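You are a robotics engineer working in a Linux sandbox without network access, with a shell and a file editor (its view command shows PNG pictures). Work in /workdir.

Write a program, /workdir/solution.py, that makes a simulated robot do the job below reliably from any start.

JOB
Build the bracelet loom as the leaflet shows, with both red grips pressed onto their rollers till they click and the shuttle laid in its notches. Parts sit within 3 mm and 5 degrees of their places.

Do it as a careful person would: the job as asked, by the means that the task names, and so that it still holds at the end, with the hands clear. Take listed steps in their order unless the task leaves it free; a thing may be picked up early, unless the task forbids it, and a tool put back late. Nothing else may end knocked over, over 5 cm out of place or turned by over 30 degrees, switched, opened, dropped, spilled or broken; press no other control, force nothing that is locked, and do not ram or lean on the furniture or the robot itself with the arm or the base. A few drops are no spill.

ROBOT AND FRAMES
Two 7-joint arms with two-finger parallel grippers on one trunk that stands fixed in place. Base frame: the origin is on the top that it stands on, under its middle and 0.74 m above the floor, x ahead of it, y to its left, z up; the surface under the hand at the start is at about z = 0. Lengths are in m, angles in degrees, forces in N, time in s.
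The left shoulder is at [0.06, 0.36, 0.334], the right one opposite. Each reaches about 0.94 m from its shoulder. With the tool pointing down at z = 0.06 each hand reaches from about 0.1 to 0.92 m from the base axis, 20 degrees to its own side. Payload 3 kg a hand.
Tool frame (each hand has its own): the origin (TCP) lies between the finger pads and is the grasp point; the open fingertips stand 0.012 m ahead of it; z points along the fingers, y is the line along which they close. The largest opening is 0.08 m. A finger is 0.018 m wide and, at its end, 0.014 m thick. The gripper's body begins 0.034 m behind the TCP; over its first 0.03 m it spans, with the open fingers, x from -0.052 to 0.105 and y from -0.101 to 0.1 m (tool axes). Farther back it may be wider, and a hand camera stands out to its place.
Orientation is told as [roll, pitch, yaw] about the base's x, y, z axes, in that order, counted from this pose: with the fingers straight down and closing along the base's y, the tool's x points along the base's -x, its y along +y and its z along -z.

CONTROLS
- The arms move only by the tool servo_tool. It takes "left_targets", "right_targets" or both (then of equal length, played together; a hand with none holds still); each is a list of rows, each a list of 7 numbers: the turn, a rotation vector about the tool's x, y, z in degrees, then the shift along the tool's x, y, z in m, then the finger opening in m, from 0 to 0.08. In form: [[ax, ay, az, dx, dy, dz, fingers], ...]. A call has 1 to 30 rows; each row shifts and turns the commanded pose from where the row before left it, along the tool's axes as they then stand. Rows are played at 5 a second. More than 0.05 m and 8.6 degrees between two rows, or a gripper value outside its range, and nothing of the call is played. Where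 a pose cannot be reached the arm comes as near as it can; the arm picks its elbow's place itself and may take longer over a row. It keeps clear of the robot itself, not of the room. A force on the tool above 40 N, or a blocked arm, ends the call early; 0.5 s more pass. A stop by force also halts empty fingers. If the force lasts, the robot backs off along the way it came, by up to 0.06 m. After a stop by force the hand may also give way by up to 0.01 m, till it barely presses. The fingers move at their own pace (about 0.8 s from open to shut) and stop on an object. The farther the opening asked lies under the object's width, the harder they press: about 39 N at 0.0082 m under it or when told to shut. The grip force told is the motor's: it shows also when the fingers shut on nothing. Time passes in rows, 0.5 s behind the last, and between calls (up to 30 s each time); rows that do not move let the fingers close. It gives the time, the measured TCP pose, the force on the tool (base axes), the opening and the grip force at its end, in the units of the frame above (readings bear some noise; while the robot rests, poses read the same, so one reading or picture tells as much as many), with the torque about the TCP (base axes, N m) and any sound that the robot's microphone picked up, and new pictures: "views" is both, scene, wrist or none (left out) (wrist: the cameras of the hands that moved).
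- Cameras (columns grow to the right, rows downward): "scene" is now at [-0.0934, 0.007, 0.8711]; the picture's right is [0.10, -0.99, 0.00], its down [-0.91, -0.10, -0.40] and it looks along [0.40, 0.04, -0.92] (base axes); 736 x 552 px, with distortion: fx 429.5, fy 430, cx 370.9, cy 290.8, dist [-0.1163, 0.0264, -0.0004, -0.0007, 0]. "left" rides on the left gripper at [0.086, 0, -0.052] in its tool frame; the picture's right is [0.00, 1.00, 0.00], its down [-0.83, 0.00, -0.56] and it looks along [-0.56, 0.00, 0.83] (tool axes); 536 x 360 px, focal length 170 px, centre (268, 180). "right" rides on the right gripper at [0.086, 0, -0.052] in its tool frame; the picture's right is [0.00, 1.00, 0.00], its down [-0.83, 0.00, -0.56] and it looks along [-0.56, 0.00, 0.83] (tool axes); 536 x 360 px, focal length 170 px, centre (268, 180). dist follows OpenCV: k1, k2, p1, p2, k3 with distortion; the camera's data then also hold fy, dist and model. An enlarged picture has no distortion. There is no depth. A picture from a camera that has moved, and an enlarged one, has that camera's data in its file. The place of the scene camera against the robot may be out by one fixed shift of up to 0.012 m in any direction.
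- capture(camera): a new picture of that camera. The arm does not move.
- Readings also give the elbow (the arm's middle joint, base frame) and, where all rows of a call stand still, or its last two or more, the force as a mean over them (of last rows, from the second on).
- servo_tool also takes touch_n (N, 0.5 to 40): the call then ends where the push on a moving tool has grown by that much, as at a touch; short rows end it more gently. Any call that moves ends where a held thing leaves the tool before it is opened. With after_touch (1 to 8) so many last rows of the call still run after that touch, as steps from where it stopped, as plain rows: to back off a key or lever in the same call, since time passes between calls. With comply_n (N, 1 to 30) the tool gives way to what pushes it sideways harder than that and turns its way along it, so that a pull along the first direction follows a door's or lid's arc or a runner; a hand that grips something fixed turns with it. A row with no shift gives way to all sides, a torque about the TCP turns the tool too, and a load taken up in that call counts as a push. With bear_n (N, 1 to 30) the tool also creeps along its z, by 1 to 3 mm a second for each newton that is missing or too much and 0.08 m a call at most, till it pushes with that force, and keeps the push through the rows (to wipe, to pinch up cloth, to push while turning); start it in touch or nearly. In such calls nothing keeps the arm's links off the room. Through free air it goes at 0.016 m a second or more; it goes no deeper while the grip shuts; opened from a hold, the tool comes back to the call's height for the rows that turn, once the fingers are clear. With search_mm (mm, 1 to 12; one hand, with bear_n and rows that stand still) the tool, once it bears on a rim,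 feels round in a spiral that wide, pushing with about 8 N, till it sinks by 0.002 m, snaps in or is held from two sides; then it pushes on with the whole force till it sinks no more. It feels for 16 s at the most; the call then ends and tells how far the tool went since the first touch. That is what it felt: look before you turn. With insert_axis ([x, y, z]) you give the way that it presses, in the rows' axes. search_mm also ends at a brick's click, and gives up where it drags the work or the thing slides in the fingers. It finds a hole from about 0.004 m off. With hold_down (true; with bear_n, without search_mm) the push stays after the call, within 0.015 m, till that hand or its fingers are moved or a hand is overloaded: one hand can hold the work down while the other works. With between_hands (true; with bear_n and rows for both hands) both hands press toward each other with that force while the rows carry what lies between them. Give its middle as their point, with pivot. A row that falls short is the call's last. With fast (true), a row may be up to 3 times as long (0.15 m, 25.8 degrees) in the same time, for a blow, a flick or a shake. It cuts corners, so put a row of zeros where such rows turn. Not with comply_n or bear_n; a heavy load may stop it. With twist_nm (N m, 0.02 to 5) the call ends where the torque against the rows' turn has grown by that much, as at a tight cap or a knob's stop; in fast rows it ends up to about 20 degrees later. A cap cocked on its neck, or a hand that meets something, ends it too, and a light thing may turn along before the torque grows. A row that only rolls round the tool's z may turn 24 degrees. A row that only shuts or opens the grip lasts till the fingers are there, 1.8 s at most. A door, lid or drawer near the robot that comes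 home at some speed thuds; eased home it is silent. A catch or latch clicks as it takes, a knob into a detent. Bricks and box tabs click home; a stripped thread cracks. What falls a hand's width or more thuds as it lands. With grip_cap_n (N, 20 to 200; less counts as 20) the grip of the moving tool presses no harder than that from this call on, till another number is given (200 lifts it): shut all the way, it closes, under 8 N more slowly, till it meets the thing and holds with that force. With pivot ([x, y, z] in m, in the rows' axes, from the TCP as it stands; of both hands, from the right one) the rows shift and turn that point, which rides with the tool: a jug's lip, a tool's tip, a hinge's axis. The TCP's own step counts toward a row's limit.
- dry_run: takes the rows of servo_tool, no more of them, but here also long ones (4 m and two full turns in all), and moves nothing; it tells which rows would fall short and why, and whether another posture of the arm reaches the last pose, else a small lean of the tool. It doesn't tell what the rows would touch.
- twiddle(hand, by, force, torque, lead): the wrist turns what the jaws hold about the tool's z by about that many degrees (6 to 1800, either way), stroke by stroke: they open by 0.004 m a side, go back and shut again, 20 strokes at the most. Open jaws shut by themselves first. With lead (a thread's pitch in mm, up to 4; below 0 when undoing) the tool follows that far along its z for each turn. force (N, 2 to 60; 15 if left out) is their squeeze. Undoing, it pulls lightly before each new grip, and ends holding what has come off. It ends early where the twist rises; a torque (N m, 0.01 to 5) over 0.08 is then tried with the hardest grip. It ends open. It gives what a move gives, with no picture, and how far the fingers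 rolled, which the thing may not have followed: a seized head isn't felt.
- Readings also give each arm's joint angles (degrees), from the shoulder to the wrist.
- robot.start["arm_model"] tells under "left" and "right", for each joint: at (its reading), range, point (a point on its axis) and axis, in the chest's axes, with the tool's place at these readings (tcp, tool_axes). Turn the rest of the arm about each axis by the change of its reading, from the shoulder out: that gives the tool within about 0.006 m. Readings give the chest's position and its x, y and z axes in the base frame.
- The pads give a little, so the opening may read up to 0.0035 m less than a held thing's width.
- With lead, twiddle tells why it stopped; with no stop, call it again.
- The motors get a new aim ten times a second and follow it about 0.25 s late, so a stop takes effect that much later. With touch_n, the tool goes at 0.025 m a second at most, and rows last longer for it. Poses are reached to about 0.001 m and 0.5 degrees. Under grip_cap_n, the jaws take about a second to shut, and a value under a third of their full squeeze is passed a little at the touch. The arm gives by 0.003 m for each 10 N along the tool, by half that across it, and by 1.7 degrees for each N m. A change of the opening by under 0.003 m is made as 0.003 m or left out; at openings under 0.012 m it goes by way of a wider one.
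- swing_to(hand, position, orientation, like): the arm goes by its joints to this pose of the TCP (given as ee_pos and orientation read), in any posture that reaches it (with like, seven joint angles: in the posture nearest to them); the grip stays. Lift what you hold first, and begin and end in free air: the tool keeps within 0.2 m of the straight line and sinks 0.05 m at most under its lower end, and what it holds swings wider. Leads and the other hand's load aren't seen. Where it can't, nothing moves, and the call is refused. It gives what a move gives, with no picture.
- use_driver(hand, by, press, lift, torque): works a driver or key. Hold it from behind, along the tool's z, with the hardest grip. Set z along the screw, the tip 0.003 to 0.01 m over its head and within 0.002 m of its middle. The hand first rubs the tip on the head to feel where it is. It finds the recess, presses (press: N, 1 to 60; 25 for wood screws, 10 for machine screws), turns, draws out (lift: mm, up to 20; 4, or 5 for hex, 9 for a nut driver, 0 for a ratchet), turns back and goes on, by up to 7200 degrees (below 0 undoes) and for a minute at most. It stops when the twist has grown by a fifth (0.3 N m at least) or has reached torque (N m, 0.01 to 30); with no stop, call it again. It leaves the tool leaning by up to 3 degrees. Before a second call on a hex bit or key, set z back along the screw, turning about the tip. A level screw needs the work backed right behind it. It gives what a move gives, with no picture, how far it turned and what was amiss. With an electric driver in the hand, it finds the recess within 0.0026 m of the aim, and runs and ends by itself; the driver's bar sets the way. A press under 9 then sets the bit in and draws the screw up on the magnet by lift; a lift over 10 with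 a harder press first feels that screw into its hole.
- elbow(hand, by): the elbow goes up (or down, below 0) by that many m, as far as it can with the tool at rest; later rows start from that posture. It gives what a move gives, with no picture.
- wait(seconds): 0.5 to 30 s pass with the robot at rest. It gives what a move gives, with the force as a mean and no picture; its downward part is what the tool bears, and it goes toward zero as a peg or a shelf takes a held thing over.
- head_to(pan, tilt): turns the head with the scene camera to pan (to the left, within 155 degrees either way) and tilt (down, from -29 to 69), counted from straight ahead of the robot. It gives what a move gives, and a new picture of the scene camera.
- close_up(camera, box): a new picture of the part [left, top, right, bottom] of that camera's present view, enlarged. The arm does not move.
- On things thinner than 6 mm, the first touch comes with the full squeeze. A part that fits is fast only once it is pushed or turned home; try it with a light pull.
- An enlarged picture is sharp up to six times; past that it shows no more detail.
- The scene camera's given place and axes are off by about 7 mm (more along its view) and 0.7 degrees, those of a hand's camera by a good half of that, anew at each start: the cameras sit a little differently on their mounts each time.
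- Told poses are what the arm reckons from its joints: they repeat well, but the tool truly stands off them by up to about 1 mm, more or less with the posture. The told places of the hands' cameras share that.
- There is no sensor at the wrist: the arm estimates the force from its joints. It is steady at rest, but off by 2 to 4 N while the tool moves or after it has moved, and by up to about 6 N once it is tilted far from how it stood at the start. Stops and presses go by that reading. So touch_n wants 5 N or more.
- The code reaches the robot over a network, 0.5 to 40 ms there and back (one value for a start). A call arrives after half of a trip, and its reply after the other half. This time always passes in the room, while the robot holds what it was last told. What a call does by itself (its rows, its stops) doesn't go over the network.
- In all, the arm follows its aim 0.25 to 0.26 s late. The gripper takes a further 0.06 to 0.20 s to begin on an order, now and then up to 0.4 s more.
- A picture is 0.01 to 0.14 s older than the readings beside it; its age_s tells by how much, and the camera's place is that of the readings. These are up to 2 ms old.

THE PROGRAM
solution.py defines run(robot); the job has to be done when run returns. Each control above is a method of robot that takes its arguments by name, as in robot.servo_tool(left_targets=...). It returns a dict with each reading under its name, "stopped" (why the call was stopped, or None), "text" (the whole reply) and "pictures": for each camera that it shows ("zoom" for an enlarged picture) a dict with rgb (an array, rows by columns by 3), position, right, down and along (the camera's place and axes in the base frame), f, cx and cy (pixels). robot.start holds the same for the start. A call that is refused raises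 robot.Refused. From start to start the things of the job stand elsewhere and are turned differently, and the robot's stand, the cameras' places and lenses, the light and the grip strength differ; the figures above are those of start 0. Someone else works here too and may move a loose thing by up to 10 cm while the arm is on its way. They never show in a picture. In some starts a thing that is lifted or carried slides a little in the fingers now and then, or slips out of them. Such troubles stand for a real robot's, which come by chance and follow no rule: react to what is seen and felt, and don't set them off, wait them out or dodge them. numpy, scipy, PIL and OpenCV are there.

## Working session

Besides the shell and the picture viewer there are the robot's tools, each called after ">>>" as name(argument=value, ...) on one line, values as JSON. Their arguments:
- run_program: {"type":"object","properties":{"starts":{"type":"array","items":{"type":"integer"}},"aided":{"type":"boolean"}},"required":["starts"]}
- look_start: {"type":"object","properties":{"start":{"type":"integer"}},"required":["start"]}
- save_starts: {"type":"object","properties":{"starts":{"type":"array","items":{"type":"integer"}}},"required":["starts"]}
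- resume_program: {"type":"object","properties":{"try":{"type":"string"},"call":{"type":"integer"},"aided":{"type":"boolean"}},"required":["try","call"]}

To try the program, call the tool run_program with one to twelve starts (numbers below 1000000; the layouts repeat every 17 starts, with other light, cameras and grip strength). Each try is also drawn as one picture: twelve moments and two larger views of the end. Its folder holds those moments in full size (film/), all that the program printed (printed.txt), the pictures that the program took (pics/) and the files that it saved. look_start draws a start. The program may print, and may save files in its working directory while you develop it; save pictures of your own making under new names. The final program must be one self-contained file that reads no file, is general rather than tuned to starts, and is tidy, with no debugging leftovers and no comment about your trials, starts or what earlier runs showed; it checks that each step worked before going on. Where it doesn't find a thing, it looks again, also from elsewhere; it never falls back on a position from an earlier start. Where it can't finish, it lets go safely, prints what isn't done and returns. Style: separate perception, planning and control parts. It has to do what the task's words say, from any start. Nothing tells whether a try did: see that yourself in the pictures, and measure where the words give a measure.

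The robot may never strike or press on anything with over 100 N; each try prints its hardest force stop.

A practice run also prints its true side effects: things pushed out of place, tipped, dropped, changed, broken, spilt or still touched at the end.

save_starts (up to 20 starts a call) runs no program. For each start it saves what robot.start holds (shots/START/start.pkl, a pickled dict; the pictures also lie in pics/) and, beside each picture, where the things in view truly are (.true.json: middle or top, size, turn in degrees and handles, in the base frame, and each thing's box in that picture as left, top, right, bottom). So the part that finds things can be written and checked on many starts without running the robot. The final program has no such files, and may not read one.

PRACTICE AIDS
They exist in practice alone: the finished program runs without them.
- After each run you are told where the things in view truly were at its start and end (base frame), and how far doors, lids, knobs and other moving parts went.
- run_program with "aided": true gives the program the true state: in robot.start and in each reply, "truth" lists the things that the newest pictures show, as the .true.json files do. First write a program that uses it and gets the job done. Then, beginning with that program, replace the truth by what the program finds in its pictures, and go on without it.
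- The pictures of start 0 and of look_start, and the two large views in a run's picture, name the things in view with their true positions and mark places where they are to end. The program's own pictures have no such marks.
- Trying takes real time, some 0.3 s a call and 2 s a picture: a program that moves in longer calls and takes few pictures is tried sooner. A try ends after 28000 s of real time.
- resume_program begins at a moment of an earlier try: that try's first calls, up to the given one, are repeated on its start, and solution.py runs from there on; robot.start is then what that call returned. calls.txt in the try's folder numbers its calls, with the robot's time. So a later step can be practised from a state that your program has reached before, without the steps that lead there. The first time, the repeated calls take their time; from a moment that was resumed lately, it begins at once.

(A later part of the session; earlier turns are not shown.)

```bash
cd /workdir; cat dev/p3*.py
```

```text
# ======================================================================================
# Planning
# ======================================================================================

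HOVER = 0.07
PARKED = np.array([-12.0, -35.0, 0.0, 140.0, 0.0, 75.0, -45.0])
AMPLE = 0.03
STAND_OFF = 6 * MM
ROOMY = np.array([0.028, 0.02])
SLIDE = 0.042
REGRASP_COST, DEAD_END_COST = 3, 15
SHARING_GAP, HANDOVER_SPARE, HANDOVER_STROKE = 0.008, 0.02, 0.06
MEETING_PLACES = ((0.33, 0, 0.17), (0.26, 0, 0.2), (0.33, 0, 0.26))
CLEARING = np.array([0.42, 0.0])


class Setback(Exception):
    """A step did not work; it may work after another look."""


def gap(solids, obstacles):
    """The least distance between two sets of posed shapes, counted up to AMPLE."""
    least = AMPLE
    for (a, pose_a), (b, pose_b) in itertools.product(solids, obstacles):
        offset = pose_a[:3, 3] - pose_b[:3, 3]
        if offset @ offset > (a.radius + b.radius + AMPLE) ** 2:
            continue
        relative = inverse(pose_b) @ pose_a
        corners = apply(relative, a.corners)
        if max((corners.min(axis=0) - b.high).max(), (b.low - corners.max(axis=0)).max()) > least:
            continue
        for one, other, pose in ((a, b, relative), (b, a, inverse(relative))):
            points = apply(pose, one.probes)
            points = points[((points > other.low - least) & (points < other.high + least)).all(axis=1)]
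            if len(points):
                least = min(least, other.distance(points).min())
        if least < 0:
            break
    return least


def lowest(solids):
    return min(apply(pose, shape.corners)[:, 2].min() for shape, pose in solids)


def lean(tool):
    """The angle between the fingers and straight down."""
    return np.degrees(np.arccos(np.clip(-tool[2, 2], -1, 1)))


def hand_solids(tool):
    return [(PALM, tool), (CAMERA_BODY, tool)]


def gripper_solids(tool, opening, load=()):
    """The gripper at a pose, with a load that is posed in the tool's frame."""
    return hand_solids(tool) + finger_solids(tool, opening) + [(shape, tool @ pose) for shape, pose in load]


def cheapest(plans):
    return min(filter(None, plans), key=lambda plan: plan.cost, default=None)


def shortest_route(costs, is_clear, verdicts):
    """The cheapest chain of clear links from node 0 to node 1; links are only tested when needed."""
    for (a, b), clear in verdicts.items():
        costs[a, b] = costs[b, a] = costs[a, b] if clear else np.inf
    for _ in range(1500):
        lengths, before = dijkstra(costs, indices=1, return_predecessors=True)
        if np.isinf(lengths[0]):
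            break
        route = [0]
        while route[-1] != 1:
            route.append(before[route[-1]])
        for a, b in itertools.pairwise(route):
            verdicts[a, b] = verdicts.get((a, b)) or is_clear(a, b)
            if not verdicts[a, b]:
                costs[a, b] = costs[b, a] = np.inf
                break
        else:
            return route
    return None


def discomfort(joints):
    """A cost for postures that are near a joint's end, twisted, stretched or folded up."""
    room = np.minimum(joints - JOINT_LOW, JOINT_HIGH - joints)
    cramped = 3 * ramp(room, np.array([30, 25, 30, 10, 30, 15, 30]), 0) ** 2 + 1e3 * (room < 2.5)
    twisted = (joints / np.array([110, 130, 110, np.inf, 130, np.inf, np.inf])) ** 2
    elbow = joints[..., 3]
    stretched = 3 * ramp(elbow, 65, 30) ** 2 + 1e3 * (elbow < 36)
    folded = 3 * ramp(elbow - 9 * ramp(abs(joints[..., 2]), 60, 10), 160, 168)
    return (cramped + twisted).sum(axis=-1) + stretched + folded


def nearest_posture(hand, tool, joints, within=45):
    options = postures(hand, tool)
    options = options[(discomfort(options) < 1e3) & (np.abs(options - joints).max(axis=1) < within)]
    return min(options, key=lambda option: np.linalg.norm(option - joints), default=None)


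def look_pose(target, yaw, tilt, distance):
    """A tool pose whose camera sees the target a little above the fingers."""
    tool = turn("z", yaw) @ FINGERS_DOWN @ turn("y", tilt)
    return moved(tool, target - apply(tool @ HAND_CAMERA, distance * np.array([0, -0.15, 0.99])))


@dataclass
class Station:
    """A tool pose to work at, and the posture above it from which it is reached."""
    tool: np.ndarray
    joints: np.ndarray
    hover_joints: np.ndarray
    opening: float
    cost: float


class Room:
    """What one arm has to keep clear of: things on the table, the robot and its other arm."""

    def __init__(self, hand, things, other_joints=PARKED, other_opening=WIDEST):
        self.hand, self.things = hand, things
        frames = joint_frames(OTHER[hand], other_joints)
        self.other_balls = arm_balls(OTHER[hand], frames)
        self.robot = [(TRUNK, np.eye(4)), *gripper_solids(frames[-1], other_opening)]
        self._stations = {}

    def gripper_gap(self, tool, opening, load=()):
        """Clearance of the gripper and its load from the things."""
        solids = gripper_solids(tool, opening, load)
        height = lowest(solids)
        return height if height < 0 else min(height, gap(solids, self.things))

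    def links_gap(self, joints):
        """Clearance of the links from everything."""
        balls = arm_balls(self.hand, joint_frames(self.hand, joints))
        radii = BALL_RADII[:, None] + BALL_RADII
        own = np.linalg.norm(balls[:, None] - balls, axis=-1) - radii
        other = np.linalg.norm(balls[:, None] - self.other_balls, axis=-1) - radii
        links, sizes = balls[ELBOW_BALLS], BALL_RADII[ELBOW_BALLS]
        gaps = [own[WRIST_BALLS, STAND_BALLS].min(), other.min(), (links[:, 2] - sizes).min()]
        for shape, pose in self.things + self.robot:
            gaps.append(self._ball_gap(shape, pose, links, sizes))
        return min(gaps)

    def arm_gap(self, joints, opening, load=()):
        """Clearance of the links from everything, and of the gripper from the robot."""
        frames = joint_frames(self.hand, joints)
        solids = gripper_solids(frames[-1], opening, load)
        before_wrist = slice(WRIST_BALLS.start - 1)
        centres = np.vstack([arm_balls(self.hand, frames)[before_wrist], self.other_balls])
        radii = np.r_[BALL_RADII[before_wrist], BALL_RADII]
        gaps = [self._ball_gap(shape, pose, centres, radii) for shape, pose in solids]
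        return min(*gaps, gap(solids, self.robot), self.links_gap(joints))

    @staticmethod
    def _ball_gap(shape, pose, centres, radii):
        local = apply(inverse(pose), centres)
        rough = np.linalg.norm(local - local.clip(shape.low, shape.high), axis=1) - radii
        if rough.min() > AMPLE:
            return AMPLE
        return np.maximum(rough, shape.distance(local) - radii).min()

    def clear_postures(self, tool, opening, load=(), margin=0.008, tries=8):
        """Postures at a tool pose that touch nothing, the easiest first."""
        options = postures(self.hand, tool)
        costs = discomfort(options)
        for _ in range(tries):
            if not len(costs) or costs.min() >= 1e3:
                return
            joints = options[costs.argmin()]
            costs[np.abs(options - joints).max(axis=1) < 20] = np.inf
            if self.arm_gap(joints, opening, load) >= margin:
                yield joints

    def free_posture(self, tool, opening=WIDEST, load=()):
        if self.gripper_gap(tool, opening, load) < 0.02:
            return None
        return next(self.clear_postures(tool, opening, load, margin=0.02), None)

    def station(self, tool, width, entry=(0, 0, 0)):
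        """A way to take or leave a thing of some width at a tool pose, or None.

        The tool comes straight down to the pose shifted by entry, and goes on from there.
        """
        key = (*(tool[:3].ravel() * 2000).round(), width, *entry)
        if key not in self._stations:
            self._stations[key] = self._find_station(tool, width, np.array(entry))
        return self._stations[key]

    def _find_station(self, tool, width, entry):
        way = [tool] + [moved(tool, entry + UP * HOVER * share) for share in (0, 0.3, 0.6, 1)]
        if lowest(gripper_solids(tool, width or 0)) < 1.5 * MM:
            return None
        if not (discomfort(postures(self.hand, tool)) < 1e3).any():
            return None
        body_gap = gap([solid for pose in way for solid in hand_solids(pose)], self.things)
        if body_gap < 2 * MM:
            return None
        for spare, margin in ((22, 4), (14, 3), (9, 2), (6, 0.5)):
            opening = min(WIDEST, width + spare * MM) if width else 0
            if all(gap(finger_solids(pose, opening), self.things) >= margin * MM for pose in way):
                break
        else:
            return None
        for joints in self.clear_postures(tool, opening):
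            hover = nearest_posture(self.hand, way[-1], joints)
            if hover is not None and self.arm_gap(hover, opening) >= 0.008:
                tight = ramp(spare, 22, 0) + ramp(body_gap, 8 * MM, 0)
                tight += ramp(self.arm_gap(joints, opening), AMPLE, 0)
                cost = (discomfort(joints) + discomfort(hover)) / 2 + tight
                return Station(tool, joints, hover, opening, cost)
        return None

    def path(self, start, goal, opening, load, effort):
        """Postures to swing through, ending with the goal, such that nothing is touched; or None.

        An effort of 1 tries the straight way only, 2 also plain detours, 3 also random ones.
        """
        def clearances(joints):
            tool = joint_frames(self.hand, joints)[-1]
            return np.array([self.gripper_gap(tool, opening, load), self.arm_gap(joints, opening, load)])

        def is_clear(a, b):
            steps = np.linspace(stops[a], stops[b], int(np.abs(stops[b] - stops[a]).max() / 2) + 3)
            needed = np.minimum(needs.get(a, ROOMY), needs.get(b, ROOMY))
            if any((clearances(joints) < needed).any() for joints in random.permutation(steps[1:-1])):
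                return False
            places = np.array([joint_frames(self.hand, joints)[-1][:3, 3] for joints in steps])
            bulge = np.linalg.norm(places - np.linspace(places[0], places[-1], len(steps)), axis=1)
            return bulge.max() < 0.14 and places[:, 2].min() > places[[0, -1], 2].min() - 0.03

        random, stops, verdicts = np.random.default_rng(0), [start, goal], {}
        needs = {end: np.minimum(ROOMY, clearances(stops[end]) - 4 * MM) for end in (0, 1)}
        scattered = (centre + random.normal(0, spread, 7) for centre in (start, goal, (start + goal) / 2)
                     for spread in np.linspace(5, 35, 80))
        for stopovers in ((), self._stopovers(start, goal), scattered)[:effort]:
            stops += [joints for joints in stopovers
                      if discomfort(joints) < 8 and (clearances(joints) >= ROOMY).all()]
            places = [joint_frames(self.hand, joints)[-1][:3, 3] for joints in stops]
            route = shortest_route(0.7 + cdist(stops, stops) / 100 + cdist(places, places) / 0.2,
                                   is_clear, verdicts)
            if route:
                return [stops[index] for index in route[1:]]
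        return None

    def _stopovers(self, start, goal):
        """Postures above and beside the straight way between two postures, and on the way to parking."""
        yield PARKED
        for a, b, count in ((start, goal, 6), (start, PARKED, 3), (goal, PARKED, 3)):
            ends = [joint_frames(self.hand, joints)[-1][:3, 3] for joints in (a, b)]
            for joints, place in zip(np.linspace(a, b, count), np.linspace(*ends, count)):
                tool = make_pose(joint_frames(self.hand, joints)[-1][:3, :3], place)
                inward = unit(np.r_[CLEARING - place[:2], 0])
                for up, aside in ((0.04, 0), (0.1, 0), (0.04, 0.05), (0.12, 0.09)):
                    stop = nearest_posture(self.hand, moved(tool, up * UP + aside * inward), joints)
                    if stop is not None:
                        yield stop


def plan_looks(room, target, asides, distance=0.25):
    """Postures from which a camera sees a target from different sides, each shifted by an aside."""
    chosen = []
    for aside in asides:
        options = []
        for yaw, tilt in itertools.product(range(-180, 180, 30), (0, 20)):
            joints = room.free_posture(look_pose(target, yaw, tilt, distance) @ shift(y=aside))
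            if joints is not None:
                alike = sum(3 * ramp(abs((yaw - other + 180) % 360 - 180), 100, 0) for other, _ in chosen)
                options.append((discomfort(joints) + tilt / 40 + alike, yaw, joints))
        if options:
            chosen.append(min(options, key=lambda option: option[0])[1:])
    return sorted((joints for _, joints in chosen), key=lambda joints: joints[6])


def plan_watch(rooms, target, worker):
    """A posture from which a camera sees a target beside the working tool, or None."""
    options = []
    for yaw, tilt, distance in itertools.product(range(-180, 180, 20), (-35, -20, -5), (0.3, 0.36)):
        tool = look_pose(target, yaw, tilt, distance)
        sight = unit(target - (tool @ HAND_CAMERA)[:3, 3])
        options.append((10 * distance - 4 * abs(sight @ worker[:3, 1]), tool))
    for _, tool in sorted(options, key=lambda option: option[0]):
        joints = rooms[0].free_posture(tool)
        if joints is not None and all(room.arm_gap(joints, WIDEST) > 0.025 for room in rooms):
            return joints
    return None


@dataclass
class Hold:
    """How a hand holds a part at a station."""
    hand: str
    grasp: Pinch
    station: Station
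    cost: float


def is_workable(tool):
    return lean(tool) < 62 and abs(tool[2, 1]) < 0.55


def lean_cost(tool):
    return (lean(tool) / 30) ** 2 + 4 * tool[2, 1] ** 2


@functools.cache
def grasps_of(kind):
    """Every pinch of a kind at every tilt at which the hand stays clear of the part itself."""
    found = {}
    for pinch, tilt, flip in itertools.product(kind.pinches, turns("y", 24), turns("z", 2)):
        grasp = pinch.pose @ tilt @ flip
        if gap(hand_solids(grasp), [(kind.shape, np.eye(4))]) > 6 * MM:
            for twin in kind.twins:
                key = tuple((twin @ grasp * 2000).round().ravel())
                found.setdefault(key, Pinch(twin @ grasp, pinch.width, pinch.cost))
    return list(found.values())


def rooms_among(things):
    return {hand: Room(hand, things) for hand in HANDS}


def plan_holds(room, grasps, pose, entry=(0, 0, 0), slack=0.0, limit=np.inf):
    """The easiest way for a hand to hold a part at a pose, and those that cost up to slack more."""
    holds = []
    options = [(grasp.cost + lean_cost(pose @ grasp.pose), grasp)
               for grasp in grasps if is_workable(pose @ grasp.pose)]
    for cost, grasp in sorted(options, key=lambda option: option[0]):
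        station = room.station(pose @ grasp.pose, grasp.width, entry) if cost < limit else None
        if station:
            holds.append(Hold(room.hand, grasp, station, cost + station.cost))
            limit = min(limit, holds[-1].cost + slack)
    return [hold for hold in holds if hold.cost <= limit]


def all_holds(rooms, kind, pose, entry=(0, 0, 0), slack=5.0):
    return [hold for room in rooms.values() for hold in plan_holds(room, grasps_of(kind), pose, entry, slack)]


def twin_grasps(kind, grasp):
    return [Pinch(twin @ grasp.pose, grasp.width, 0) for twin in kind.twins]


@dataclass
class Route:
    """How a part is taken and where it goes next: into its seat, onto the table or to the other hand.

    The cost is that of the whole way to the seat.
    """
    first: Hold
    cost: float
    place: Station = None
    seat: Seat = None
    stage: np.ndarray = None
    handover: "Handover" = None


def plan_carry(rooms, kind, holds, pose, entry=(0, 0, 0), limit=np.inf):
    """Of some holds on a part, the one with which the same hand gets it to a pose most easily."""
    best = None
    for hold in sorted(holds, key=lambda hold: hold.cost):
        grasps = twin_grasps(kind, hold.grasp) if hold.cost < limit else ()
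        place = cheapest(plan_holds(rooms[hold.hand], grasps, pose, entry, limit=limit - hold.cost))
        if place:
            limit = hold.cost + place.cost
            best = Route(hold, limit, place.station)
    return best


def free_spots(things, radius, count=3):
    """Places on the table, handy for both arms, with as much room round them as there is."""
    spots = np.array(list(itertools.product(np.arange(0.16, 0.5, 0.02), np.arange(-0.44, 0.45, 0.02), [0])))
    space = np.min([np.linalg.norm((spots - place)[:, :2], axis=1) - 0.16 for place in SHOULDERS.values()], axis=0)
    for shape, pose in [*things, (TRUNK, np.eye(4))]:
        corners = apply(pose, shape.corners)
        outline = cv2.convexHull(np.float32(corners[:, :2]))
        distances = [-cv2.pointPolygonTest(outline, tuple(spot[:2]), True) for spot in spots]
        space = np.minimum(space, np.array(distances) - 0.03 * (corners[:, 2].max() > 0.045))
    merits = np.where(space > radius + 0.012, np.minimum(space, radius + 0.07) - 0.1 * abs(spots[:, 1]), -np.inf)
    chosen = []
    while len(chosen) < count and merits.max() > -np.inf:
        chosen.append(spots[merits.argmax()])
        merits[np.linalg.norm(spots - chosen[-1], axis=1) < 0.15] = -np.inf
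    return chosen


def plan_staging(rooms, kind, holds, onward, keep_off=()):
    """Where to put a held part down so that it can be taken again with one of the onward holds."""
    best = None
    spots = free_spots([*rooms["left"].things, *keep_off], kind.shape.radius)
    for spot, (lie, tilt), yaw in itertools.product(spots, SET_DOWNS[kind], turns("z", 8)):
        stage, limit = shift(*spot) @ yaw @ kind.lies[lie], best.cost - 0.3 if best else np.inf
        there = plan_carry(rooms, kind, holds, moved(stage @ turn("y", tilt), 2 * MM * UP), limit=limit)
        if there:
            again = plan_carry(rooms, kind, onward, stage, limit=limit - there.cost)
            cost = there.cost + (again.cost if again else DEAD_END_COST)
            best = cheapest([best, replace(there, cost=cost, stage=stage)])
    return best and replace(best, cost=best.cost + REGRASP_COST)


@dataclass
class Handover:
    """The taker's grasp, and for each hand its opening and its posture before they meet."""
    grasp: Pinch
    postures: dict
    cost: float


def sharing_gap(first, second):
    """The clearance between two hands while either one comes to a part that the other holds."""
    def coming(grasp):
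        return [solid for back in (0, 0.015, 0.03) for solid in
                gripper_solids(grasp.pose @ shift(z=-back), min(WIDEST, grasp.width + HANDOVER_SPARE))]

    shut = [gripper_solids(grasp.pose, grasp.width) for grasp in (first, second)]
    least = gap(*shut)
    return least if least < SHARING_GAP else min(least, gap(coming(first), shut[1]), gap(coming(second), shut[0]))


def plan_meeting(things, shape, giver, given, taken):
    """Where in the air two hands can both hold a part with their grasps; or None."""
    taker, grasps = OTHER[giver], {giver: given.pose, OTHER[giver]: taken.pose}
    wrists = [apply(grasps[hand], (0, 0, -0.15)) for hand in HANDS]
    abreast = make_pose(Rotation.align_vectors([(0, 1, 0)], [wrists[0] - wrists[1]])[0].as_matrix(), 0)
    options = []
    for place, yaw, spin in itertools.product(MEETING_PLACES, (0, -30, 30), turns("y", 12)):
        pose = shift(*place) @ turn("z", yaw) @ spin @ abreast @ shift(*-shape.middle)
        choices = [postures(hand, pose @ grasps[hand]) for hand in (giver, taker)]
        if all(len(choice) for choice in choices):
            joints = [choice[discomfort(choice).argmin()] for choice in choices]
            options.append((sum(map(discomfort, joints)) + 10 * (place[2] - 0.15), pose, *joints))
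    for cost, pose, giving, taking in sorted(options, key=lambda option: option[0])[:15]:
        before, after = (nearest_posture(hand, pose @ grasps[hand] @ shift(z=-HANDOVER_STROKE), joints)
                         for hand, joints in ((taker, taking), (giver, giving)))
        if cost > 100 or before is None or after is None:
            continue
        alone = [(Room(giver, things), giving, [(shape, inverse(given.pose))]),
                 (Room(giver, things), after, []), (Room(taker, things), before, [])]
        if (all(room.gripper_gap(joint_frames(room.hand, joints)[-1], WIDEST, load) > 0.025
                and room.arm_gap(joints, WIDEST, load) > 0.02 for room, joints, load in alone)
                and Room(taker, things, giving, given.width).links_gap(taking) > 0.02):
            return Handover(taken, {giver: giving, taker: before}, cost)
    return None


def plan_handover(rooms, kind, holds, onward):
    """How to pass a held part to the other hand so that it has one of the onward holds."""
    def wrist(grasp):
        return apply(grasp.pose, (0, 0, -0.12))

    pairs, routes = [], []
    for hold, place in itertools.product(holds, onward):
        for taken in twin_grasps(kind, place.grasp) if hold.hand != place.hand else ():
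            apart = np.linalg.norm(wrist(hold.grasp) - wrist(taken))
            if apart > 0.16:
                pairs.append((hold.cost + place.cost + 2 * ramp(apart, 0.24, 0.16), hold, taken))
    for cost, hold, taken in sorted(pairs, key=lambda pair: pair[0])[:3000]:
        clearance = sharing_gap(hold.grasp, taken)
        if clearance >= SHARING_GAP:
            meeting = plan_meeting(rooms[hold.hand].things, kind.shape, hold.hand, hold.grasp, taken)
            cost += REGRASP_COST + 2 * ramp(clearance, AMPLE, SHARING_GAP)
            routes.append(meeting and Route(hold, cost + meeting.cost, handover=meeting))
            if len(routes) >= (5 if any(routes) else 15):
                break
    return cheapest(routes)


def plan_route(rooms, holds, seat, loom):
    """The easiest way to a seat for a part that can be held in these ways; or None."""
    kind, goal, entry = seat.kind, loom @ seat.pose, seat.entry(loom)
    route = plan_carry(rooms, kind, holds, goal, entry)
    if holds and (not route or route.cost > REGRASP_COST + 4):
        regrasp = plan_handover if kind.rest else plan_staging
        route = cheapest([route, regrasp(rooms, kind, holds, all_holds(rooms, kind, goal, entry))])
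    return route and replace(route, seat=seat)


def pushing_tools(point, direction):
    """Costs and poses of a tool whose shut fingertips touch a point, to push it in a level direction."""
    tips = np.vstack([apply(pose, shape.pieces[0]) for shape, pose in finger_solids(np.eye(4), 0)])
    for back, aside, roll in itertools.product((5, 15, 30, 45), range(-40, 41, 20), range(0, 360, 90)):
        tool = (turn("z", heading(direction)) @ turn("x", aside) @ turn("y", -back) @ FINGERS_DOWN
                @ turn("z", roll))
        corners = apply(tool, tips)
        foremost = corners[corners @ direction > (corners @ direction).max() - MM]
        cost = abs(back - 20) / 30 + (aside / 35) ** 2 + roll % 180 / 90
        yield cost, moved(tool, point - foremost.mean(axis=0))


@dataclass
class Squeeze:
    """For each hand the station just off an end of a roller and the direction in which it pushes."""
    stations: dict
    directions: dict
    cost: float


def plan_squeezes(rooms, ends):
    """Ways to push two ends together with a hand at each, the easiest first."""
    along, pairs = unit(ends[1] - ends[0]), []
    for hands in (HANDS, HANDS[::-1]):
        directions = dict(zip(hands, (along, -along)))
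        options = [[(cost + discomfort(postures(hand, tool)).min(initial=1e3), tool)
                    for cost, tool in pushing_tools(end - STAND_OFF * directions[hand], directions[hand])]
                   for hand, end in zip(hands, ends)]
        pairs += [(a[0] + b[0], dict(zip(hands, (a[1], b[1]))), directions)
                  for a, b in itertools.product(*options) if a[0] + b[0] < 12]
    for cost, tools, directions in sorted(pairs, key=lambda pair: pair[0]):
        left, right = (rooms[hand].station(tools[hand], None) for hand in HANDS)
        if left and right and all(Room("left", [], other, 0).arm_gap(joints, 0) > 0.025
                                  for joints in (left.joints, left.hover_joints)
                                  for other in (right.joints, right.hover_joints)):
            yield Squeeze({"left": left, "right": right}, directions, cost)


def loom_solids(loom, seats):
    return [(BASE.shape, loom), *((seat.kind.shape, loom @ seat.pose) for seat in seats)]


def building_cost(things, loom, limit):
    """How hard it is to fit the rollers and grips to a loom at a pose; counted up to a limit."""
    cost = 0.0
    seats = [seat for seat in SEATS if seat.kind in (ROLLER, GRIP)]
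    for seat in sorted(seats, key=lambda seat: (loom @ seat.pose)[0, 3]):
        before, pose = loom_solids(loom, SEATS[:SEATS.index(seat)]), loom @ seat.pose
        plans = [cheapest(all_holds(rooms_among(things + before), seat.kind, pose, seat.entry(loom), 0))]
        if seat.kind is GRIP and plans[0]:
            rooms = rooms_among([*things, *before, (GRIP.shape, pose)])
            plans.append(next(plan_squeezes(rooms, apply(pose, SQUEEZED_ENDS)), None))
        cost += sum(plan.cost ** 2 / 2 if plan else 2 * DEAD_END_COST for plan in plans)
        if cost > limit:
            break
    return cost


def in_the_way(solids, start, end):
    """True if something stands where the base would slide from one pose to another."""
    first, *later = ((BASE.shape, between(start, end, share)) for share in (0, 0.35, 0.7, 1))
    return any(gap(later, [solid]) < min(0.01, gap([first], [solid]) - MM) for solid in solids)


@dataclass
class Site:
    """Which way round the loom is built on its base, and where it should stand for the rollers."""
    start: np.ndarray
    end: np.ndarray
    cost: float


def plan_sites(things, small_parts, base):
    """For each way round the best site; the base is only slid a little, where the arms need room."""
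    toward = heading(CLEARING - base[:2, 3])
    slides = [(0, 0, 0), *itertools.product([SLIDE], (toward, toward - 35, toward + 35), (0, -20, 20))]
    for twin in BASE.twins:
        best = Site(base @ twin, base @ twin, np.inf)
        for length, direction, yaw in slides:
            end = moved(best.start @ turn("z", yaw), length * turn("z", direction)[:3, 0])
            cost = 0
            if length:
                if in_the_way([*things, (TRUNK, np.eye(4))], best.start, end):
                    continue
                cost = 4 + abs(yaw) / 20 + 3 * sum(in_the_way([part], best.start, end) for part in small_parts)
            if cost + 1 < best.cost:
                cost += building_cost(things, end, best.cost - cost)
                best = cheapest([best, Site(best.start, end, cost)])
        yield best
```

```bash
cd /workdir; cat dev/p4*.py
```

```text
# ======================================================================================
# Control
# ======================================================================================

STRIDE = 0.03
TOUCH = 7
FIRMEST = 30
HOME = 1.8 * MM
CONVINCING = 0.45
SEARCH_PLACES = ((0.3, -0.5), (0.15, -0.15), (0.42, -0.2), (0.15, 0.15), (0.42, 0.2), (0.3, 0.5))


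class Rig:
    """The robot's controls in terms of poses, with its latest readings."""

    def __init__(self, robot):
        self.robot, self.reading = robot, robot.start
        self.aims = {hand: self.tool(hand) for hand in HANDS}
        self.clicks = 0
        self.finger_aims = {hand: min(WIDEST, self.opening(hand)) for hand in HANDS}

    def tool(self, hand):
        rotation = Rotation.from_euler("xyz", self.reading[f"{hand}_orientation"], degrees=True)
        return make_pose(rotation.as_matrix(), self.reading[f"{hand}_ee_pos"]) @ FINGERS_DOWN

    def joints(self, hand):
        return np.array(self.reading[f"{hand}_joint angles"])

    def opening(self, hand):
        return self.reading[f"{hand}_finger_gap"]

    def force(self, hand):
        return np.array(self.reading[f"{hand}_force"])

    def state(self):
        return RobotState(*({hand: read(hand) for hand in HANDS}
                            for read in (self.joints, self.tool, self.opening)))

    def _call(self, control, **arguments):
        try:
            reply = getattr(self.robot, control)(**arguments)
        except self.robot.Refused as refusal:
            raise Setback(f"{control} was refused: {refusal}") from refusal
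        if "left_ee_pos" in reply:
            self.reading = reply
        self.clicks += any(word in str(reply.get("heard")) for word in ("snap", "click"))
        return reply

    def picture(self, camera, window=None):
        if window is None:
            return self._call("capture", camera=camera)["pictures"][camera]
        return self._call("close_up", camera=camera, box=window)["pictures"]["zoom"]

    def rest(self):
        self._call("wait", seconds=0.5)

    def _rows(self, hand, poses):
        twists = [to_twist(inverse(a) @ b) for a, b in itertools.pairwise([self.aims[hand], *poses])]
        return [[*np.degrees(twist[3:]).tolist(), *twist[:3].tolist(), float(self.finger_aims[hand])]
                for twist in twists]

    def _steps(self, hand, poses, stride):
        steps = []
        for start, end in itertools.pairwise([self.aims[hand], *poses]):
            distance, angle = separation(start, end)
            count = 1 + int(max(distance / stride, angle / 7))
            steps += [between(start, end, (k + 1) / count) for k in range(count)]
        return steps

    def play(self, hand, *poses, stride=STRIDE, **options):
        """Moves a tool in straight lines through poses; returns why it stopped early, if it did."""
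        steps = self._steps(hand, poses, stride)
        for first in range(0, len(steps), 30):
            rows = {f"{hand}_targets": self._rows(hand, steps[first:first + 30])}
            stopped = self._call("servo_tool", **rows, **options)["stopped"]
            strayed = separation(self.tool(hand), steps[first:first + 30][-1])[0] > 0.012
            if stopped or strayed or "bear_n" in options:
                self.aims[hand] = self.tool(hand)
            else:
                self.aims[hand] = steps[first:first + 30][-1]
            if stopped or strayed and "bear_n" not in options:
                return stopped or "out of reach"
        return None

    def nudge(self, offsets, count=1):
        """Shifts both tools at once in a number of rows and lets them come to rest."""
        rows = {}
        for hand, offset in offsets.items():
            steps = [moved(self.aims[hand], offset * min(1, k / count)) for k in range(1, count + 3)]
            rows[f"{hand}_targets"], self.aims[hand] = self._rows(hand, steps), steps[-1]
        stopped = self._call("servo_tool", **rows)["stopped"]
        if stopped:
            self.aims = self.state().tools
        return stopped

    def glide(self, hand, *poses, **options):
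        """Moves through free air."""
        stopped = self.play(hand, *poses, **options)
        if stopped:
            raise Setback(f"the {hand} hand was stopped: {stopped}")

    def settle(self, hand, pose):
        """Brings a tool to rest at a pose in free air, as exactly as the joints allow."""
        self.glide(hand, pose, pose, pose)
        for _ in range(2):
            distance, angle = separation(self.tool(hand), pose)
            if distance < 1.0 * MM and angle < 0.6:
                break
            self.aims[hand] = between(self.aims[hand], self.tool(hand), 0.6)
            self.glide(hand, pose, pose)

    def fingers(self, hand, opening):
        """Opens or shuts the fingers and waits until they stand still."""
        if opening == self.finger_aims[hand]:
            return
        self.finger_aims[hand] = opening
        for _ in range(3):
            before = self.opening(hand)
            self.play(hand, self.aims[hand], self.aims[hand])
            if min(abs(self.opening(hand) - width) for width in (before, opening)) < 0.5 * MM:
                return

    def swing(self, hand, joints):
        """Turns the joints evenly to a posture; where that is refused, leads the tool the same way."""
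        tool = joint_frames(hand, joints)[-1]
        angles = Rotation.from_matrix((tool @ FINGERS_DOWN)[:3, :3]).as_euler("xyz", degrees=True)
        try:
            reply = self._call("swing_to", hand=hand, position=tool[:3, 3].tolist(),
                               orientation=angles.tolist(), like=joints.tolist())
        except Setback:
            count = int(np.abs(joints - self.joints(hand)).max() / 6) + 3
            way = np.linspace(self.joints(hand), joints, count)[1:]
            self.glide(hand, *(joint_frames(hand, step)[-1] for step in way))
            return
        self.aims[hand] = self.tool(hand) if reply["stopped"] else tool
        if reply["stopped"]:
            raise Setback(f"the {hand} arm was stopped: {reply['stopped']}")


class Arms:
    """Moves the arms about without touching anything."""

    def __init__(self, rig, world):
        self.rig, self.world = rig, world

    def things(self, hand, *without):
        tools = self.rig.state().tools
        return [(body.shape, body.pose(tools))
                for body in self.world.bodies(self.world.held(hand), *without)]

    def room(self, hand, *without, other_joints=None):
        """The room of an arm, with the other arm where it is now unless its joints are given."""
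        other = OTHER[hand]
        other_joints = self.rig.joints(other) if other_joints is None else other_joints
        return Room(hand, self.things(hand, *without), other_joints, self.rig.opening(other))

    def rooms(self, *without):
        """The room of each arm while the other one is parked."""
        held = [self.world.held(hand) for hand in HANDS]
        return rooms_among([(body.shape, body.pose()) for body in self.world.bodies(*held, *without)])

    def _way(self, hand, joints, other_joints, effort):
        rig, part = self.rig, self.world.held(hand)
        if np.abs(rig.joints(hand) - joints).max() < (8 if joints is PARKED else 0.5):
            return []
        load = [(part.shape, self.world.in_hand(hand))] if part else []
        room = self.room(hand, other_joints=other_joints)
        return room.path(rig.joints(hand), joints, rig.opening(hand), load, effort)

    def _swings(self, goals):
        """Swings that bring the arms to their goals one after the other, in either order; or None."""
        for effort, order in itertools.product((1, 2, 3), itertools.permutations(goals)):
            joints, swings = dict(self.rig.state().joints), []
            for hand in order:
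                way = self._way(hand, goals[hand], joints[OTHER[hand]], effort)
                if way is None:
                    break
                joints[hand] = goals[hand]
                swings += [(hand, stop) for stop in way]
            else:
                return swings
        return None

    def travel(self, goals):
        """Brings one arm or both to their postures."""
        swings = self._swings(goals)
        if swings is None and any(joints is not PARKED for joints in goals.values()):
            self.park()
            swings = self._swings(goals)
        if swings is None:
            raise Setback("the arms have no clear way")
        for hand, joints in swings:
            self.rig.swing(hand, joints)

    def send(self, hand, joints):
        """Brings one arm to a posture, with the other one out of its way."""
        self.travel({OTHER[hand]: PARKED, hand: joints})

    def park(self):
        self.travel({hand: PARKED for hand in HANDS})

    def rise(self, hand, height):
        tool = self.rig.aims[hand]
        if tool[2, 3] < height:
            self.rig.play(hand, moved(tool, UP * (height - tool[2, 3])))


class Lookout:
    """Takes pictures and keeps the world up to date with them."""

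    def __init__(self, rig, arms, world):
        self.rig, self.arms, self.world = rig, arms, world
        self.pictures = dict(rig.reading["pictures"])
        self.casts = {camera: table_chroma(shot["rgb"]) for camera, shot in self.pictures.items()}
        self.mounts = {camera: Correction() for camera in self.pictures}

    def view(self, camera, points=None):
        """A new picture, enlarged round some points if they are given."""
        window, state, mount = None, self.rig.state(), self.mounts[camera]
        if points is not None:
            pose = told_pose(self.pictures[camera], camera, state) @ mount.local
            window = window_round(self.pictures[camera], apply(inverse(pose), points))
        return View(self.rig.picture(camera, window), camera, mount, self.casts[camera], state)

    def view_from(self, hand, joints, points=None):
        self.arms.send(hand, joints)
        self.rig.rest()
        return self.view(hand, points)

    def find_leaflet(self, view):
        search = ColourSearch(view, LEAFLET, [])
        hits = [search.best_turn(view.project(np.array([x, y, 0.13])), 35, np.eye(4), (-98, -90, -82))
                for x in (0.5, 0.6) for y in np.linspace(-0.3, 0.3, 5)]
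        boards = [Body(LEAFLET.shape, pose) for _, pose in hits]
        for board in boards:
            fit([view], [board], {board: (20, 20, 6, 0.5, 0.5, 5)}, reaches=COARSE + FINE[:1])
        return max(boards, key=lambda board: agreement([view], board))

    def calibrate(self):
        """Finds the base, and from its edges how each camera sits on its mount."""
        world, scene = self.world, self.view("scene")
        hits = ColourSearch(scene, BASE, []).candidates()
        if not hits:
            raise Setback("the base is not in view")
        world.furniture = [self.find_leaflet(scene), Body(UNSURVEYED, np.eye(4))]
        base, views = Body(BASE.shape, hits[0][1]), []
        around = padded(BASE.shape, base.local, 0.035)
        for hand in HANDS:
            looks = plan_looks(self.arms.rooms()[hand], around.mean(axis=0), (-0.12, 0.12, 0))
            views += [self.view_from(hand, joints, around) for joints in looks]
        self.arms.park()
        spreads = {base: (20, 20, 0.01, 0.01, 0.01, 5), **{self.mounts[h]: HAND_MOUNT for h in HANDS}}
        fit(views, [base], spreads, reaches=(30 * MM, *COARSE, *FINE[:2]))
        fit(views, [base], {**spreads, **{view.play: ARM_PLAY for view in views}})
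        scene = self.view("scene", around)
        _, seen = ColourSearch(scene, BASE, []).slide(base.local, int(0.045 * scene.scale(around[0])))
        scene.mount.local = inverse(scene.told) @ moved(scene.pose(), (base.local - seen)[:3, 3])
        fit([scene], [base], {scene.mount: SCENE_MOUNT})
        scores = [agreement([view], base) for view in views + [scene]]
        log("cal", np.array(scores), tw(base.local), {c: tw(m.local) for c, m in self.mounts.items()})
        if len(views) < 4 or min(scores) < 0.45:
            raise Setback("the cameras do not agree on the base")
        world.base, world.furniture = base, [self.find_leaflet(self.view("scene"))]

    def missing(self):
        return [kind for kind, count in KIT
                for _ in range(count - sum(part.kind is kind for part in self.world.parts))]

    def scan(self, camera):
        """Forgets the loose parts that have gone from their places and looks for the missing ones."""
        world, overview = self.world, self.view(camera)
        for part in world.loose() if camera == "scene" else ():
            if ColourSearch(overview, part.kind, world.bodies(part, *world.rests)).is_gone(part.local):
                log("gone", part.kind.name)
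                world.forget(part)
        for kind in self.missing():
            others = world.bodies(*world.rests)
            for _, pose in ColourSearch(overview, kind, others).candidates()[:3]:
                close = self.view(camera, padded(kind.shape, pose, 0.02))
                score, pose = world.identify(close, kind, apply(pose, kind.shape.middle), 0.012, others)
                log("found", kind.name, round(score, 2), tw(pose))
                if score > CONVINCING:
                    world.add(Part(kind, pose))
                    break

    def search(self):
        """Looks over the table with the hands' cameras for as long as a part is missing."""
        for x, y in SEARCH_PLACES:
            for hand in HANDS if y > 0 else HANDS[::-1]:
                looks = plan_looks(self.arms.rooms()[hand], np.array([x, y, 0]), (0,), 0.3)
                if looks and self.missing():
                    self.arms.send(hand, looks[0])
                    self.rig.rest()
                    self.scan(hand)
                    break

    def survey(self):
        """Brings the world up to date with the arms out of the way."""
        self.arms.park()
        self.scan("scene")
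        if self.missing():
            self.search()

    def confirm(self, part, hand):
        """Measures a loose part anew with a hand's camera."""
        world, view = self.world, self.view(hand, padded(part.shape, part.local, 0.02))
        score, pose = world.try_lying(view, part.kind, part.local, world.bodies(part))
        log("confirm", part.kind.name, round(score, 2), tw(inverse(part.local) @ pose))
        part.local = pose
        show([view], [part], world)
        if score < CONVINCING:
            world.forget(part)
            raise Setback(f"the {part.kind.name} is not where it was")

    def measure_hold(self, hand):
        """Measures how a part sits in a hand with that hand's camera."""
        world, part = self.world, self.world.held(hand)
        view = self.view(hand, padded(part.shape, part.pose(self.rig.state().tools), 0.02))
        world.measure([view], {world.holds[hand]: IN_HAND})
        log("hold", round(agreement([view], part), 2), tw(world.holds[hand].local))
        show([view], [part], world)

    def measure_loom(self, cameras, points, spreads=None, reaches=FINE):
        """Measures where the loom stands, and further frames, as the first camera has them."""
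        world = self.world
        views = [self.view(camera, points) for camera in cameras]
        before = world.base.local = levelled(world.base.local)
        world.measure(views, {world.base: ON_TABLE, **(spreads or {})}, reaches)
        bodies = [body for body in world.bodies() if body is world.base or set(spreads or {}) & set(body.chain())]
        scores = [[agreement([view], body, world.bodies()) for view in views] for body in bodies]
        log("loom", np.array(scores).ravel().round(2), [tw(f.local) for f in spreads or {}], "base", tw(inverse(before) @ world.base.local), "play", tw(views[-1].play.local)[:3])
        show(views, [*bodies, *world.seated()], world)
        return views

    def inspect(self, part, cameras):
        """Checks that a part sits in its seat; if not, it counts as loose again."""
        world, seat = self.world, part.seat
        self.rig.rest()
        views = self.measure_loom(cameras, padded(part.shape, part.pose(), 0.03), {part: FREE})
        score = agreement(views, part, world.bodies())
        miss = to_twist(inverse(seat.pose) @ part.local)
        angle = np.degrees(np.linalg.norm(miss[4 if part.kind in (ROLLER, GRIP) else 3:]))
        log("INSPECT", seat.name, tw(inverse(seat.pose) @ part.local), round(score, 2))
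        if score < CONVINCING:
            world.forget(part)
            raise Setback(f"the {seat.name} is not in its seat")
        if np.linalg.norm(miss[:3]) > 2.6 * MM or angle > 4:
            world.lay(part, part.pose())
            raise Setback(f"the {seat.name} does not sit right")
        part.local = seat.pose


class Hands:
    """What the hands do with the parts."""

    def __init__(self, rig, arms, eyes, world):
        self.rig, self.arms, self.eyes, self.world = rig, arms, eyes, world

    def _close_on(self, hand, tool, width):
        """Goes the last stretch to a tool pose and shuts the fingers on something of a width."""
        rig = self.rig
        rig.glide(hand, tool, touch_n=TOUCH)
        rig.settle(hand, tool)
        miss = to_twist(inverse(tool) @ rig.tool(hand)) * (1, 0, 1, 0, 1, 0)
        rig.fingers(hand, 0)
        if abs(rig.opening(hand) + MM - width) > 3.5 * MM:
            raise Setback(f"the {hand} fingers did not close on the part")
        return tool @ from_twist(miss)

    def _release(self, hand, opening):
        rig = self.rig
        rig.fingers(hand, opening)
        rig.glide(hand, moved(rig.aims[hand], HOVER * UP), stride=0.015)

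    def take(self, part, hold):
        rig, hand, grasp = self.rig, hold.hand, hold.grasp
        rig.fingers(hand, hold.station.opening)
        self.arms.send(hand, hold.station.hover_joints)
        rig.rest()
        for height in (0.035, 0.033):
            self.eyes.confirm(part, hand)
            rig.settle(hand, moved(part.local @ grasp.pose, height * UP))
        tool = self._close_on(hand, part.local @ grasp.pose, grasp.width)
        self.world.grab(hand, part, inverse(tool) @ part.local, grasp.width)
        rig.glide(hand, moved(rig.aims[hand], HOVER * UP), stride=0.012)

    def put_down(self, hand, station, pose):
        rig = self.rig
        self.arms.send(hand, station.hover_joints)
        rig.settle(hand, moved(station.tool, 0.02 * UP))
        rig.play(hand, moved(rig.aims[hand], -0.032 * UP), stride=2 * MM, touch_n=TOUCH)
        log("put", tw(inverse(station.tool) @ rig.tool(hand)))
        self.world.lay(self.world.held(hand), pose)
        self._release(hand, station.opening)

    def _watcher(self, hand, station, target):
        """A posture in which the other hand's camera watches the work, else the parked one."""
        rooms = [self.arms.room(OTHER[hand], other_joints=joints)
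                 for joints in (station.joints, station.hover_joints)]
        joints = plan_watch(rooms, target, station.tool)
        return PARKED if joints is None else joints

    def _poise(self, hand, seat, cameras):
        """Lines the held part up just outside its seat; returns the tool's pose once it is in."""
        rig, world, part = self.rig, self.world, self.world.held(hand)
        for clearance in (0.012, 0.003, 0.002):
            poses = world.base.local @ seat.pose, part.pose(rig.state().tools)
            points = np.vstack([padded(part.shape, pose, 0.03) for pose in poses])
            self.eyes.measure_loom(cameras, points, {world.holds[hand]: IN_HAND})
            goal = nearest_twin(part.kind, world.base.local @ seat.pose, poses[1])
            tool = goal @ inverse(world.in_hand(hand))
            rig.settle(hand, moved(tool, -(seat.depth + clearance) * seat.way_in(world.base.local)))
        return tool

    def _feel_in(self, hand, tool):
        """Lowers the held part until it bears, feeling for the way in; True if it got home."""
        rig = self.rig

        def left():
            return rig.tool(hand)[2, 3] - tool[2, 3]

        for _ in range(3):
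            before = left()
            rig.play(hand, moved(rig.aims[hand], -(before + 3.5 * MM) * UP), stride=2 * MM, touch_n=TOUCH)
            log("felt", round(left() * 1000, 2), tw(inverse(tool) @ rig.tool(hand)))
            if left() > HOME:
                rig.play(hand, rig.aims[hand], rig.aims[hand], bear_n=10, search_mm=3,
                         insert_axis=(-rig.aims[hand][2, :3]).tolist())
                log("searched", round(left() * 1000, 2), tw(inverse(tool) @ rig.tool(hand)))
            if left() < HOME or left() > before - MM:
                break
        return left() < HOME

    def _slip_on(self, hand, seat, tool, cameras):
        """Slides a held grip onto its axle; True if it went on rather than shoved the loom."""
        rig, world, loom = self.rig, self.world, self.world.base.local
        direction = seat.way_in(loom)
        stroke = (tool - rig.tool(hand))[:3, 3] @ direction - 1.5 * MM
        rig.play(hand, moved(rig.aims[hand], stroke * direction), stride=2 * MM, touch_n=TOUCH)
        self.eyes.measure_loom(cameras, padded(GRIP.shape, loom @ seat.pose, 0.05), reaches=COARSE[1:] + FINE)
        miss = world.held(hand).pose(rig.state().tools) - world.base.local @ seat.pose
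        log("slipped", miss[:3, 3] @ loom[:3, :3] * 1000)
        return np.linalg.norm(miss[:3, 3]) < 5.5 * MM

    def insert(self, hand, seat, station):
        rig, world, part = self.rig, self.world, self.world.held(hand)
        watcher = self._watcher(hand, station, apply(world.base.local @ seat.pose, part.shape.middle))
        cameras = [hand] if watcher is PARKED else [hand, OTHER[hand]]
        rig.fingers(OTHER[hand], WIDEST)
        self.arms.travel({hand: station.hover_joints, OTHER[hand]: watcher})
        rig.rest()
        for _ in range(3):
            tool = self._poise(hand, seat, cameras)
            if self._slip_on(hand, seat, tool, cameras) if seat.kind is GRIP else self._feel_in(hand, tool):
                break
            direction = seat.way_in(world.base.local)
            stroke = (rig.tool(hand) - tool)[:3, 3] @ direction + seat.depth + 0.012
            rig.settle(hand, moved(rig.aims[hand], -stroke * direction))
        else:
            raise Setback(f"the {seat.name} does not go in")
        world.fill(seat, part)
        self._release(hand, station.opening)
        self.eyes.inspect(part, cameras)

    def squeeze(self, grip, plan):
        """Presses a grip home with one hand while the other bears against the axle's far end."""
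        rig, world, loom = self.rig, self.world, self.world.base.local
        for hand in HANDS:
            rig.fingers(hand, 0)
        self.arms.travel({hand: station.hover_joints for hand, station in plan.stations.items()})
        rig.rest()
        ready = {}
        for hand, station in plan.stations.items():
            roller = loom @ grip.local @ inverse(GRIP_ON_ROLLER)
            self.eyes.measure_loom([hand], padded(ROLLER.shape, roller, 0.05))
            ready[hand] = world.base.local @ inverse(loom) @ station.tool
        for hand in HANDS:
            rig.glide(hand, moved(ready[hand], 0.05 * UP), ready[hand], touch_n=TOUCH)
            rig.settle(hand, ready[hand])
        clicks, aims, stride = rig.clicks, dict(rig.aims), STAND_OFF - MM
        for _ in range(25):
            gone = {hand: (rig.tool(hand) - ready[hand])[:3, 3] for hand in HANDS}
            closed = np.mean([gone[hand] @ plan.directions[hand] for hand in HANDS])
            stopped = rig.nudge({hand: stride * direction + 0.5 * (closed * direction - gone[hand])
                                 for hand, direction in plan.directions.items()})
            force = -np.mean([rig.force(hand) @ plan.directions[hand] for hand in HANDS])
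            log("squeeze", round(closed * 1000, 1), round(force, 1), [(gone[h] @ loom[:3, :3] * 1000).round(1).tolist() for h in HANDS])
            grip.clicked, stride = rig.clicks > clicks, MM
            if grip.clicked or stopped or force > FIRMEST:
                break
        rig.nudge({hand: (aims[hand] - rig.aims[hand])[:3, 3] + closed * direction
                   for hand, direction in plan.directions.items()}, 5)
        rig.nudge({hand: (aims[hand] - rig.aims[hand])[:3, 3] for hand in HANDS}, 3)
        rig.nudge({hand: HOVER * UP for hand in HANDS}, 5)
        if not grip.clicked:
            raise Setback(f"the {grip.seat.name} did not click")

    def slide_loom(self, side, route, end):
        """Takes the loom by a side and slides it over the table to a pose."""
        rig, world, hold = self.rig, self.world, route.first
        hand, held_at = hold.hand, side.local @ hold.grasp.pose
        rig.fingers(hand, hold.station.opening)
        self.arms.send(hand, hold.station.hover_joints)
        rig.rest()
        self.eyes.measure_loom([hand], None)
        rig.glide(hand, moved(world.base.local @ held_at, 0.04 * UP))
        self._close_on(hand, world.base.local @ held_at, hold.grasp.width)
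        start, before = levelled(world.base.local), rig.tool(hand)
        steps = [between(start, end, share) @ inverse(start) @ rig.aims[hand] for share in np.linspace(0, 1, 25)]
        rig.play(hand, *steps, touch_n=2 * TOUCH)
        world.base.local = rig.tool(hand) @ inverse(before) @ start
        self._release(hand, route.place.opening)
        rig.rest()
        self.eyes.measure_loom([hand], None, reaches=COARSE + FINE)
```

```bash
cd /workdir; cat dev/p5*.py
```

```text
# ======================================================================================
# The job
# ======================================================================================

class Builder:
    """Works through the leaflet, always doing what is due by what it last saw."""

    def __init__(self, robot):
        self.rig, self.world = Rig(robot), World()
        self.arms = Arms(self.rig, self.world)
        self.eyes = Lookout(self.rig, self.arms, self.world)
        self.hands = Hands(self.rig, self.arms, self.eyes, self.world)
        self.site = None

    def choose_site(self):
        world = self.world
        small = [part for part in world.loose() if not part.kind.rest]
        things = [(body.shape, body.local) for body in world.bodies(world.base, *small, *world.loose(SIDE))]
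        sites = list(plan_sites(things, [(part.shape, part.local) for part in small], world.base.local))
        for site in sites:
            for grip, seat in zip(world.loose(GRIP), (seat for seat in SEATS if seat.kind is GRIP)):
                rooms = rooms_among(things + loom_solids(site.end, SEATS[:SEATS.index(seat)]))
                route = plan_route(rooms, all_holds(rooms, GRIP, grip.local), seat, site.end)
                site.cost += (route.cost if route else DEAD_END_COST) / 2
        self.site = cheapest(sites)
        log("sites", [(round(site.cost, 1), tw(inverse(site.start) @ site.end)) for site in sites])
        world.base.local = self.site.start

    def due_seats(self):
        seats = self.world.open_seats()
        return [seat for seat in seats if seat.kind is seats[0].kind]

    def set_aside(self, rooms, kind, holds):
        seat = next(seat for seat in SEATS if seat.kind is kind)
        loom = loom_solids(self.site.end, SEATS[:SEATS.index(seat)])
        onward = all_holds(rooms_among(loom), kind, self.site.end @ seat.pose, seat.entry(self.site.end))
        return plan_staging(rooms, kind, holds, onward, loom)

    def deliver(self, hand, seats):
        """Brings the part in a hand a step nearer to one of the seats, or else sets it aside."""
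        world, rooms, kind = self.world, self.arms.rooms(), self.world.held(hand).kind
        self.eyes.measure_hold(hand)
        holds = [Hold(hand, world.grasp(hand), None, 0)]
        route = cheapest(plan_route(rooms, holds, seat, world.base.local) for seat in seats if seat.kind is kind)
        route = route or self.set_aside(rooms, kind, holds)
        if not route:
            raise Setback(f"there is nowhere to put the {kind.name}")
        log("deliver", kind.name, hand, round(route.cost, 1), "lean", round(lean(route.place.tool)) if route.place else None, "stage" * (route.stage is not None))
        if route.handover:
            self.hands.hand_over(hand, route.handover)
        elif route.stage is not None:
            self.hands.put_down(hand, route.place, route.stage)
        else:
            self.hands.insert(hand, route.seat, route.place)

    def fit_next(self, seats):
        """Takes the part that suits one of the seats best, bearing in mind what is then left."""
        world, kind, routes = self.world, seats[0].kind, {}
        for part in world.loose(kind):
            rooms = self.arms.rooms(part)
            holds = all_holds(rooms, kind, part.local)
            routes |= {(part, seat): plan_route(rooms, holds, seat, world.base.local) for seat in seats}

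        def cost_with_rest(pair):
            rest = [route.cost if route else 2 * DEAD_END_COST
                    for other, route in routes.items() if not set(other) & set(pair)]
            return routes[pair].cost + 0.9 * min(rest, default=0)

        if not any(routes.values()):
            raise Setback(f"no {kind.name} can be taken")
        part, seat = min((pair for pair in routes if routes[pair]), key=cost_with_rest)
        hold = routes[part, seat].first
        log("=====", seat.name, hold.hand, round(routes[part, seat].cost, 1), "lean", round(lean(hold.station.tool)))
        self.hands.take(part, hold)
        self.deliver(hold.hand, [seat])

    def clear_away(self, part):
        rooms = self.arms.rooms(part)
        route = self.set_aside(rooms, part.kind, all_holds(rooms, part.kind, part.local))
        if not route:
            raise Setback(f"the {part.kind.name} cannot be moved out of the way")
        log("===== clear", part.kind.name)
        self.hands.take(part, route.first)
        self.deliver(route.first.hand, [])

    def slide_loom(self):
        world, end, options = self.world, self.site.end, []
        for part in world.loose():
            if not part.kind.rest and in_the_way([(part.shape, part.local)], world.base.local, end):
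                return self.clear_away(part)
        rooms = self.arms.rooms(world.base, *world.seated())
        for side in world.seated(SIDE):
            route = plan_carry(rooms, SIDE, all_holds(rooms, SIDE, side.pose()), end @ side.local)
            options += [(route, side)] if route else []
        log("===== slide")
        if options:
            route, side = min(options, key=lambda option: option[0].cost)
            self.hands.slide_loom(side, route, end)
        self.site.end = world.base.local

    def press_home(self, grip):
        plan = next(plan_squeezes(self.arms.rooms(), apply(grip.pose(), SQUEEZED_ENDS)), None)
        if not plan:
            raise Setback(f"the hands cannot get at the {grip.seat.name}")
        log("===== squeeze", grip.seat.name, round(plan.cost, 1))
        self.hands.squeeze(grip, plan)

    def advance(self):
        """Does the next thing that is due; returns False when nothing is left."""
        world = self.world
        for hand in HANDS:
            if world.held(hand):
                self.deliver(hand, self.due_seats())
                return True
        if not world.base:
            self.arms.park()
            self.eyes.calibrate()
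        self.eyes.survey()
        if not self.site:
            self.choose_site()
        checkpoint(self)
        waiting = [grip for grip in world.seated(GRIP) if not grip.clicked]
        seats = self.due_seats()
        if waiting:
            self.press_home(waiting[0])
        elif not seats:
            return False
        elif seats[0].kind is ROLLER and separation(world.base.local, self.site.end)[0] > SLIDE / 2:
            self.slide_loom()
        else:
            self.fit_next(seats)
        return True

    def recover(self):
        """Gets the hands clear after a setback."""
        rig, world = self.rig, self.world
        for hand in HANDS:
            rig.rest()
            if world.held(hand) and rig.opening(hand) < world.widths[hand] / 2:
                world.forget(world.held(hand))
            if not world.held(hand) and rig.finger_aims[hand] == 0:
                rig.fingers(hand, min(WIDEST, rig.opening(hand) + 0.012))
            self.arms.rise(hand, 0.16)

    def build(self):
        for hand in HANDS:
            self.arms.rise(hand, 0.36)
        setbacks = 0
        for _ in range(60):
            try:
                if not self.advance():
                    return
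            except Setback as setback:
                print(f"Setback: {setback}")
                log("SETBACK", setback)
                setbacks += 1
                if setbacks > 4:
                    break
                self.recover()
        print("Not done:", ", ".join(seat.name for seat in self.world.open_seats()))


def run(robot):
    Builder(robot).build()
```

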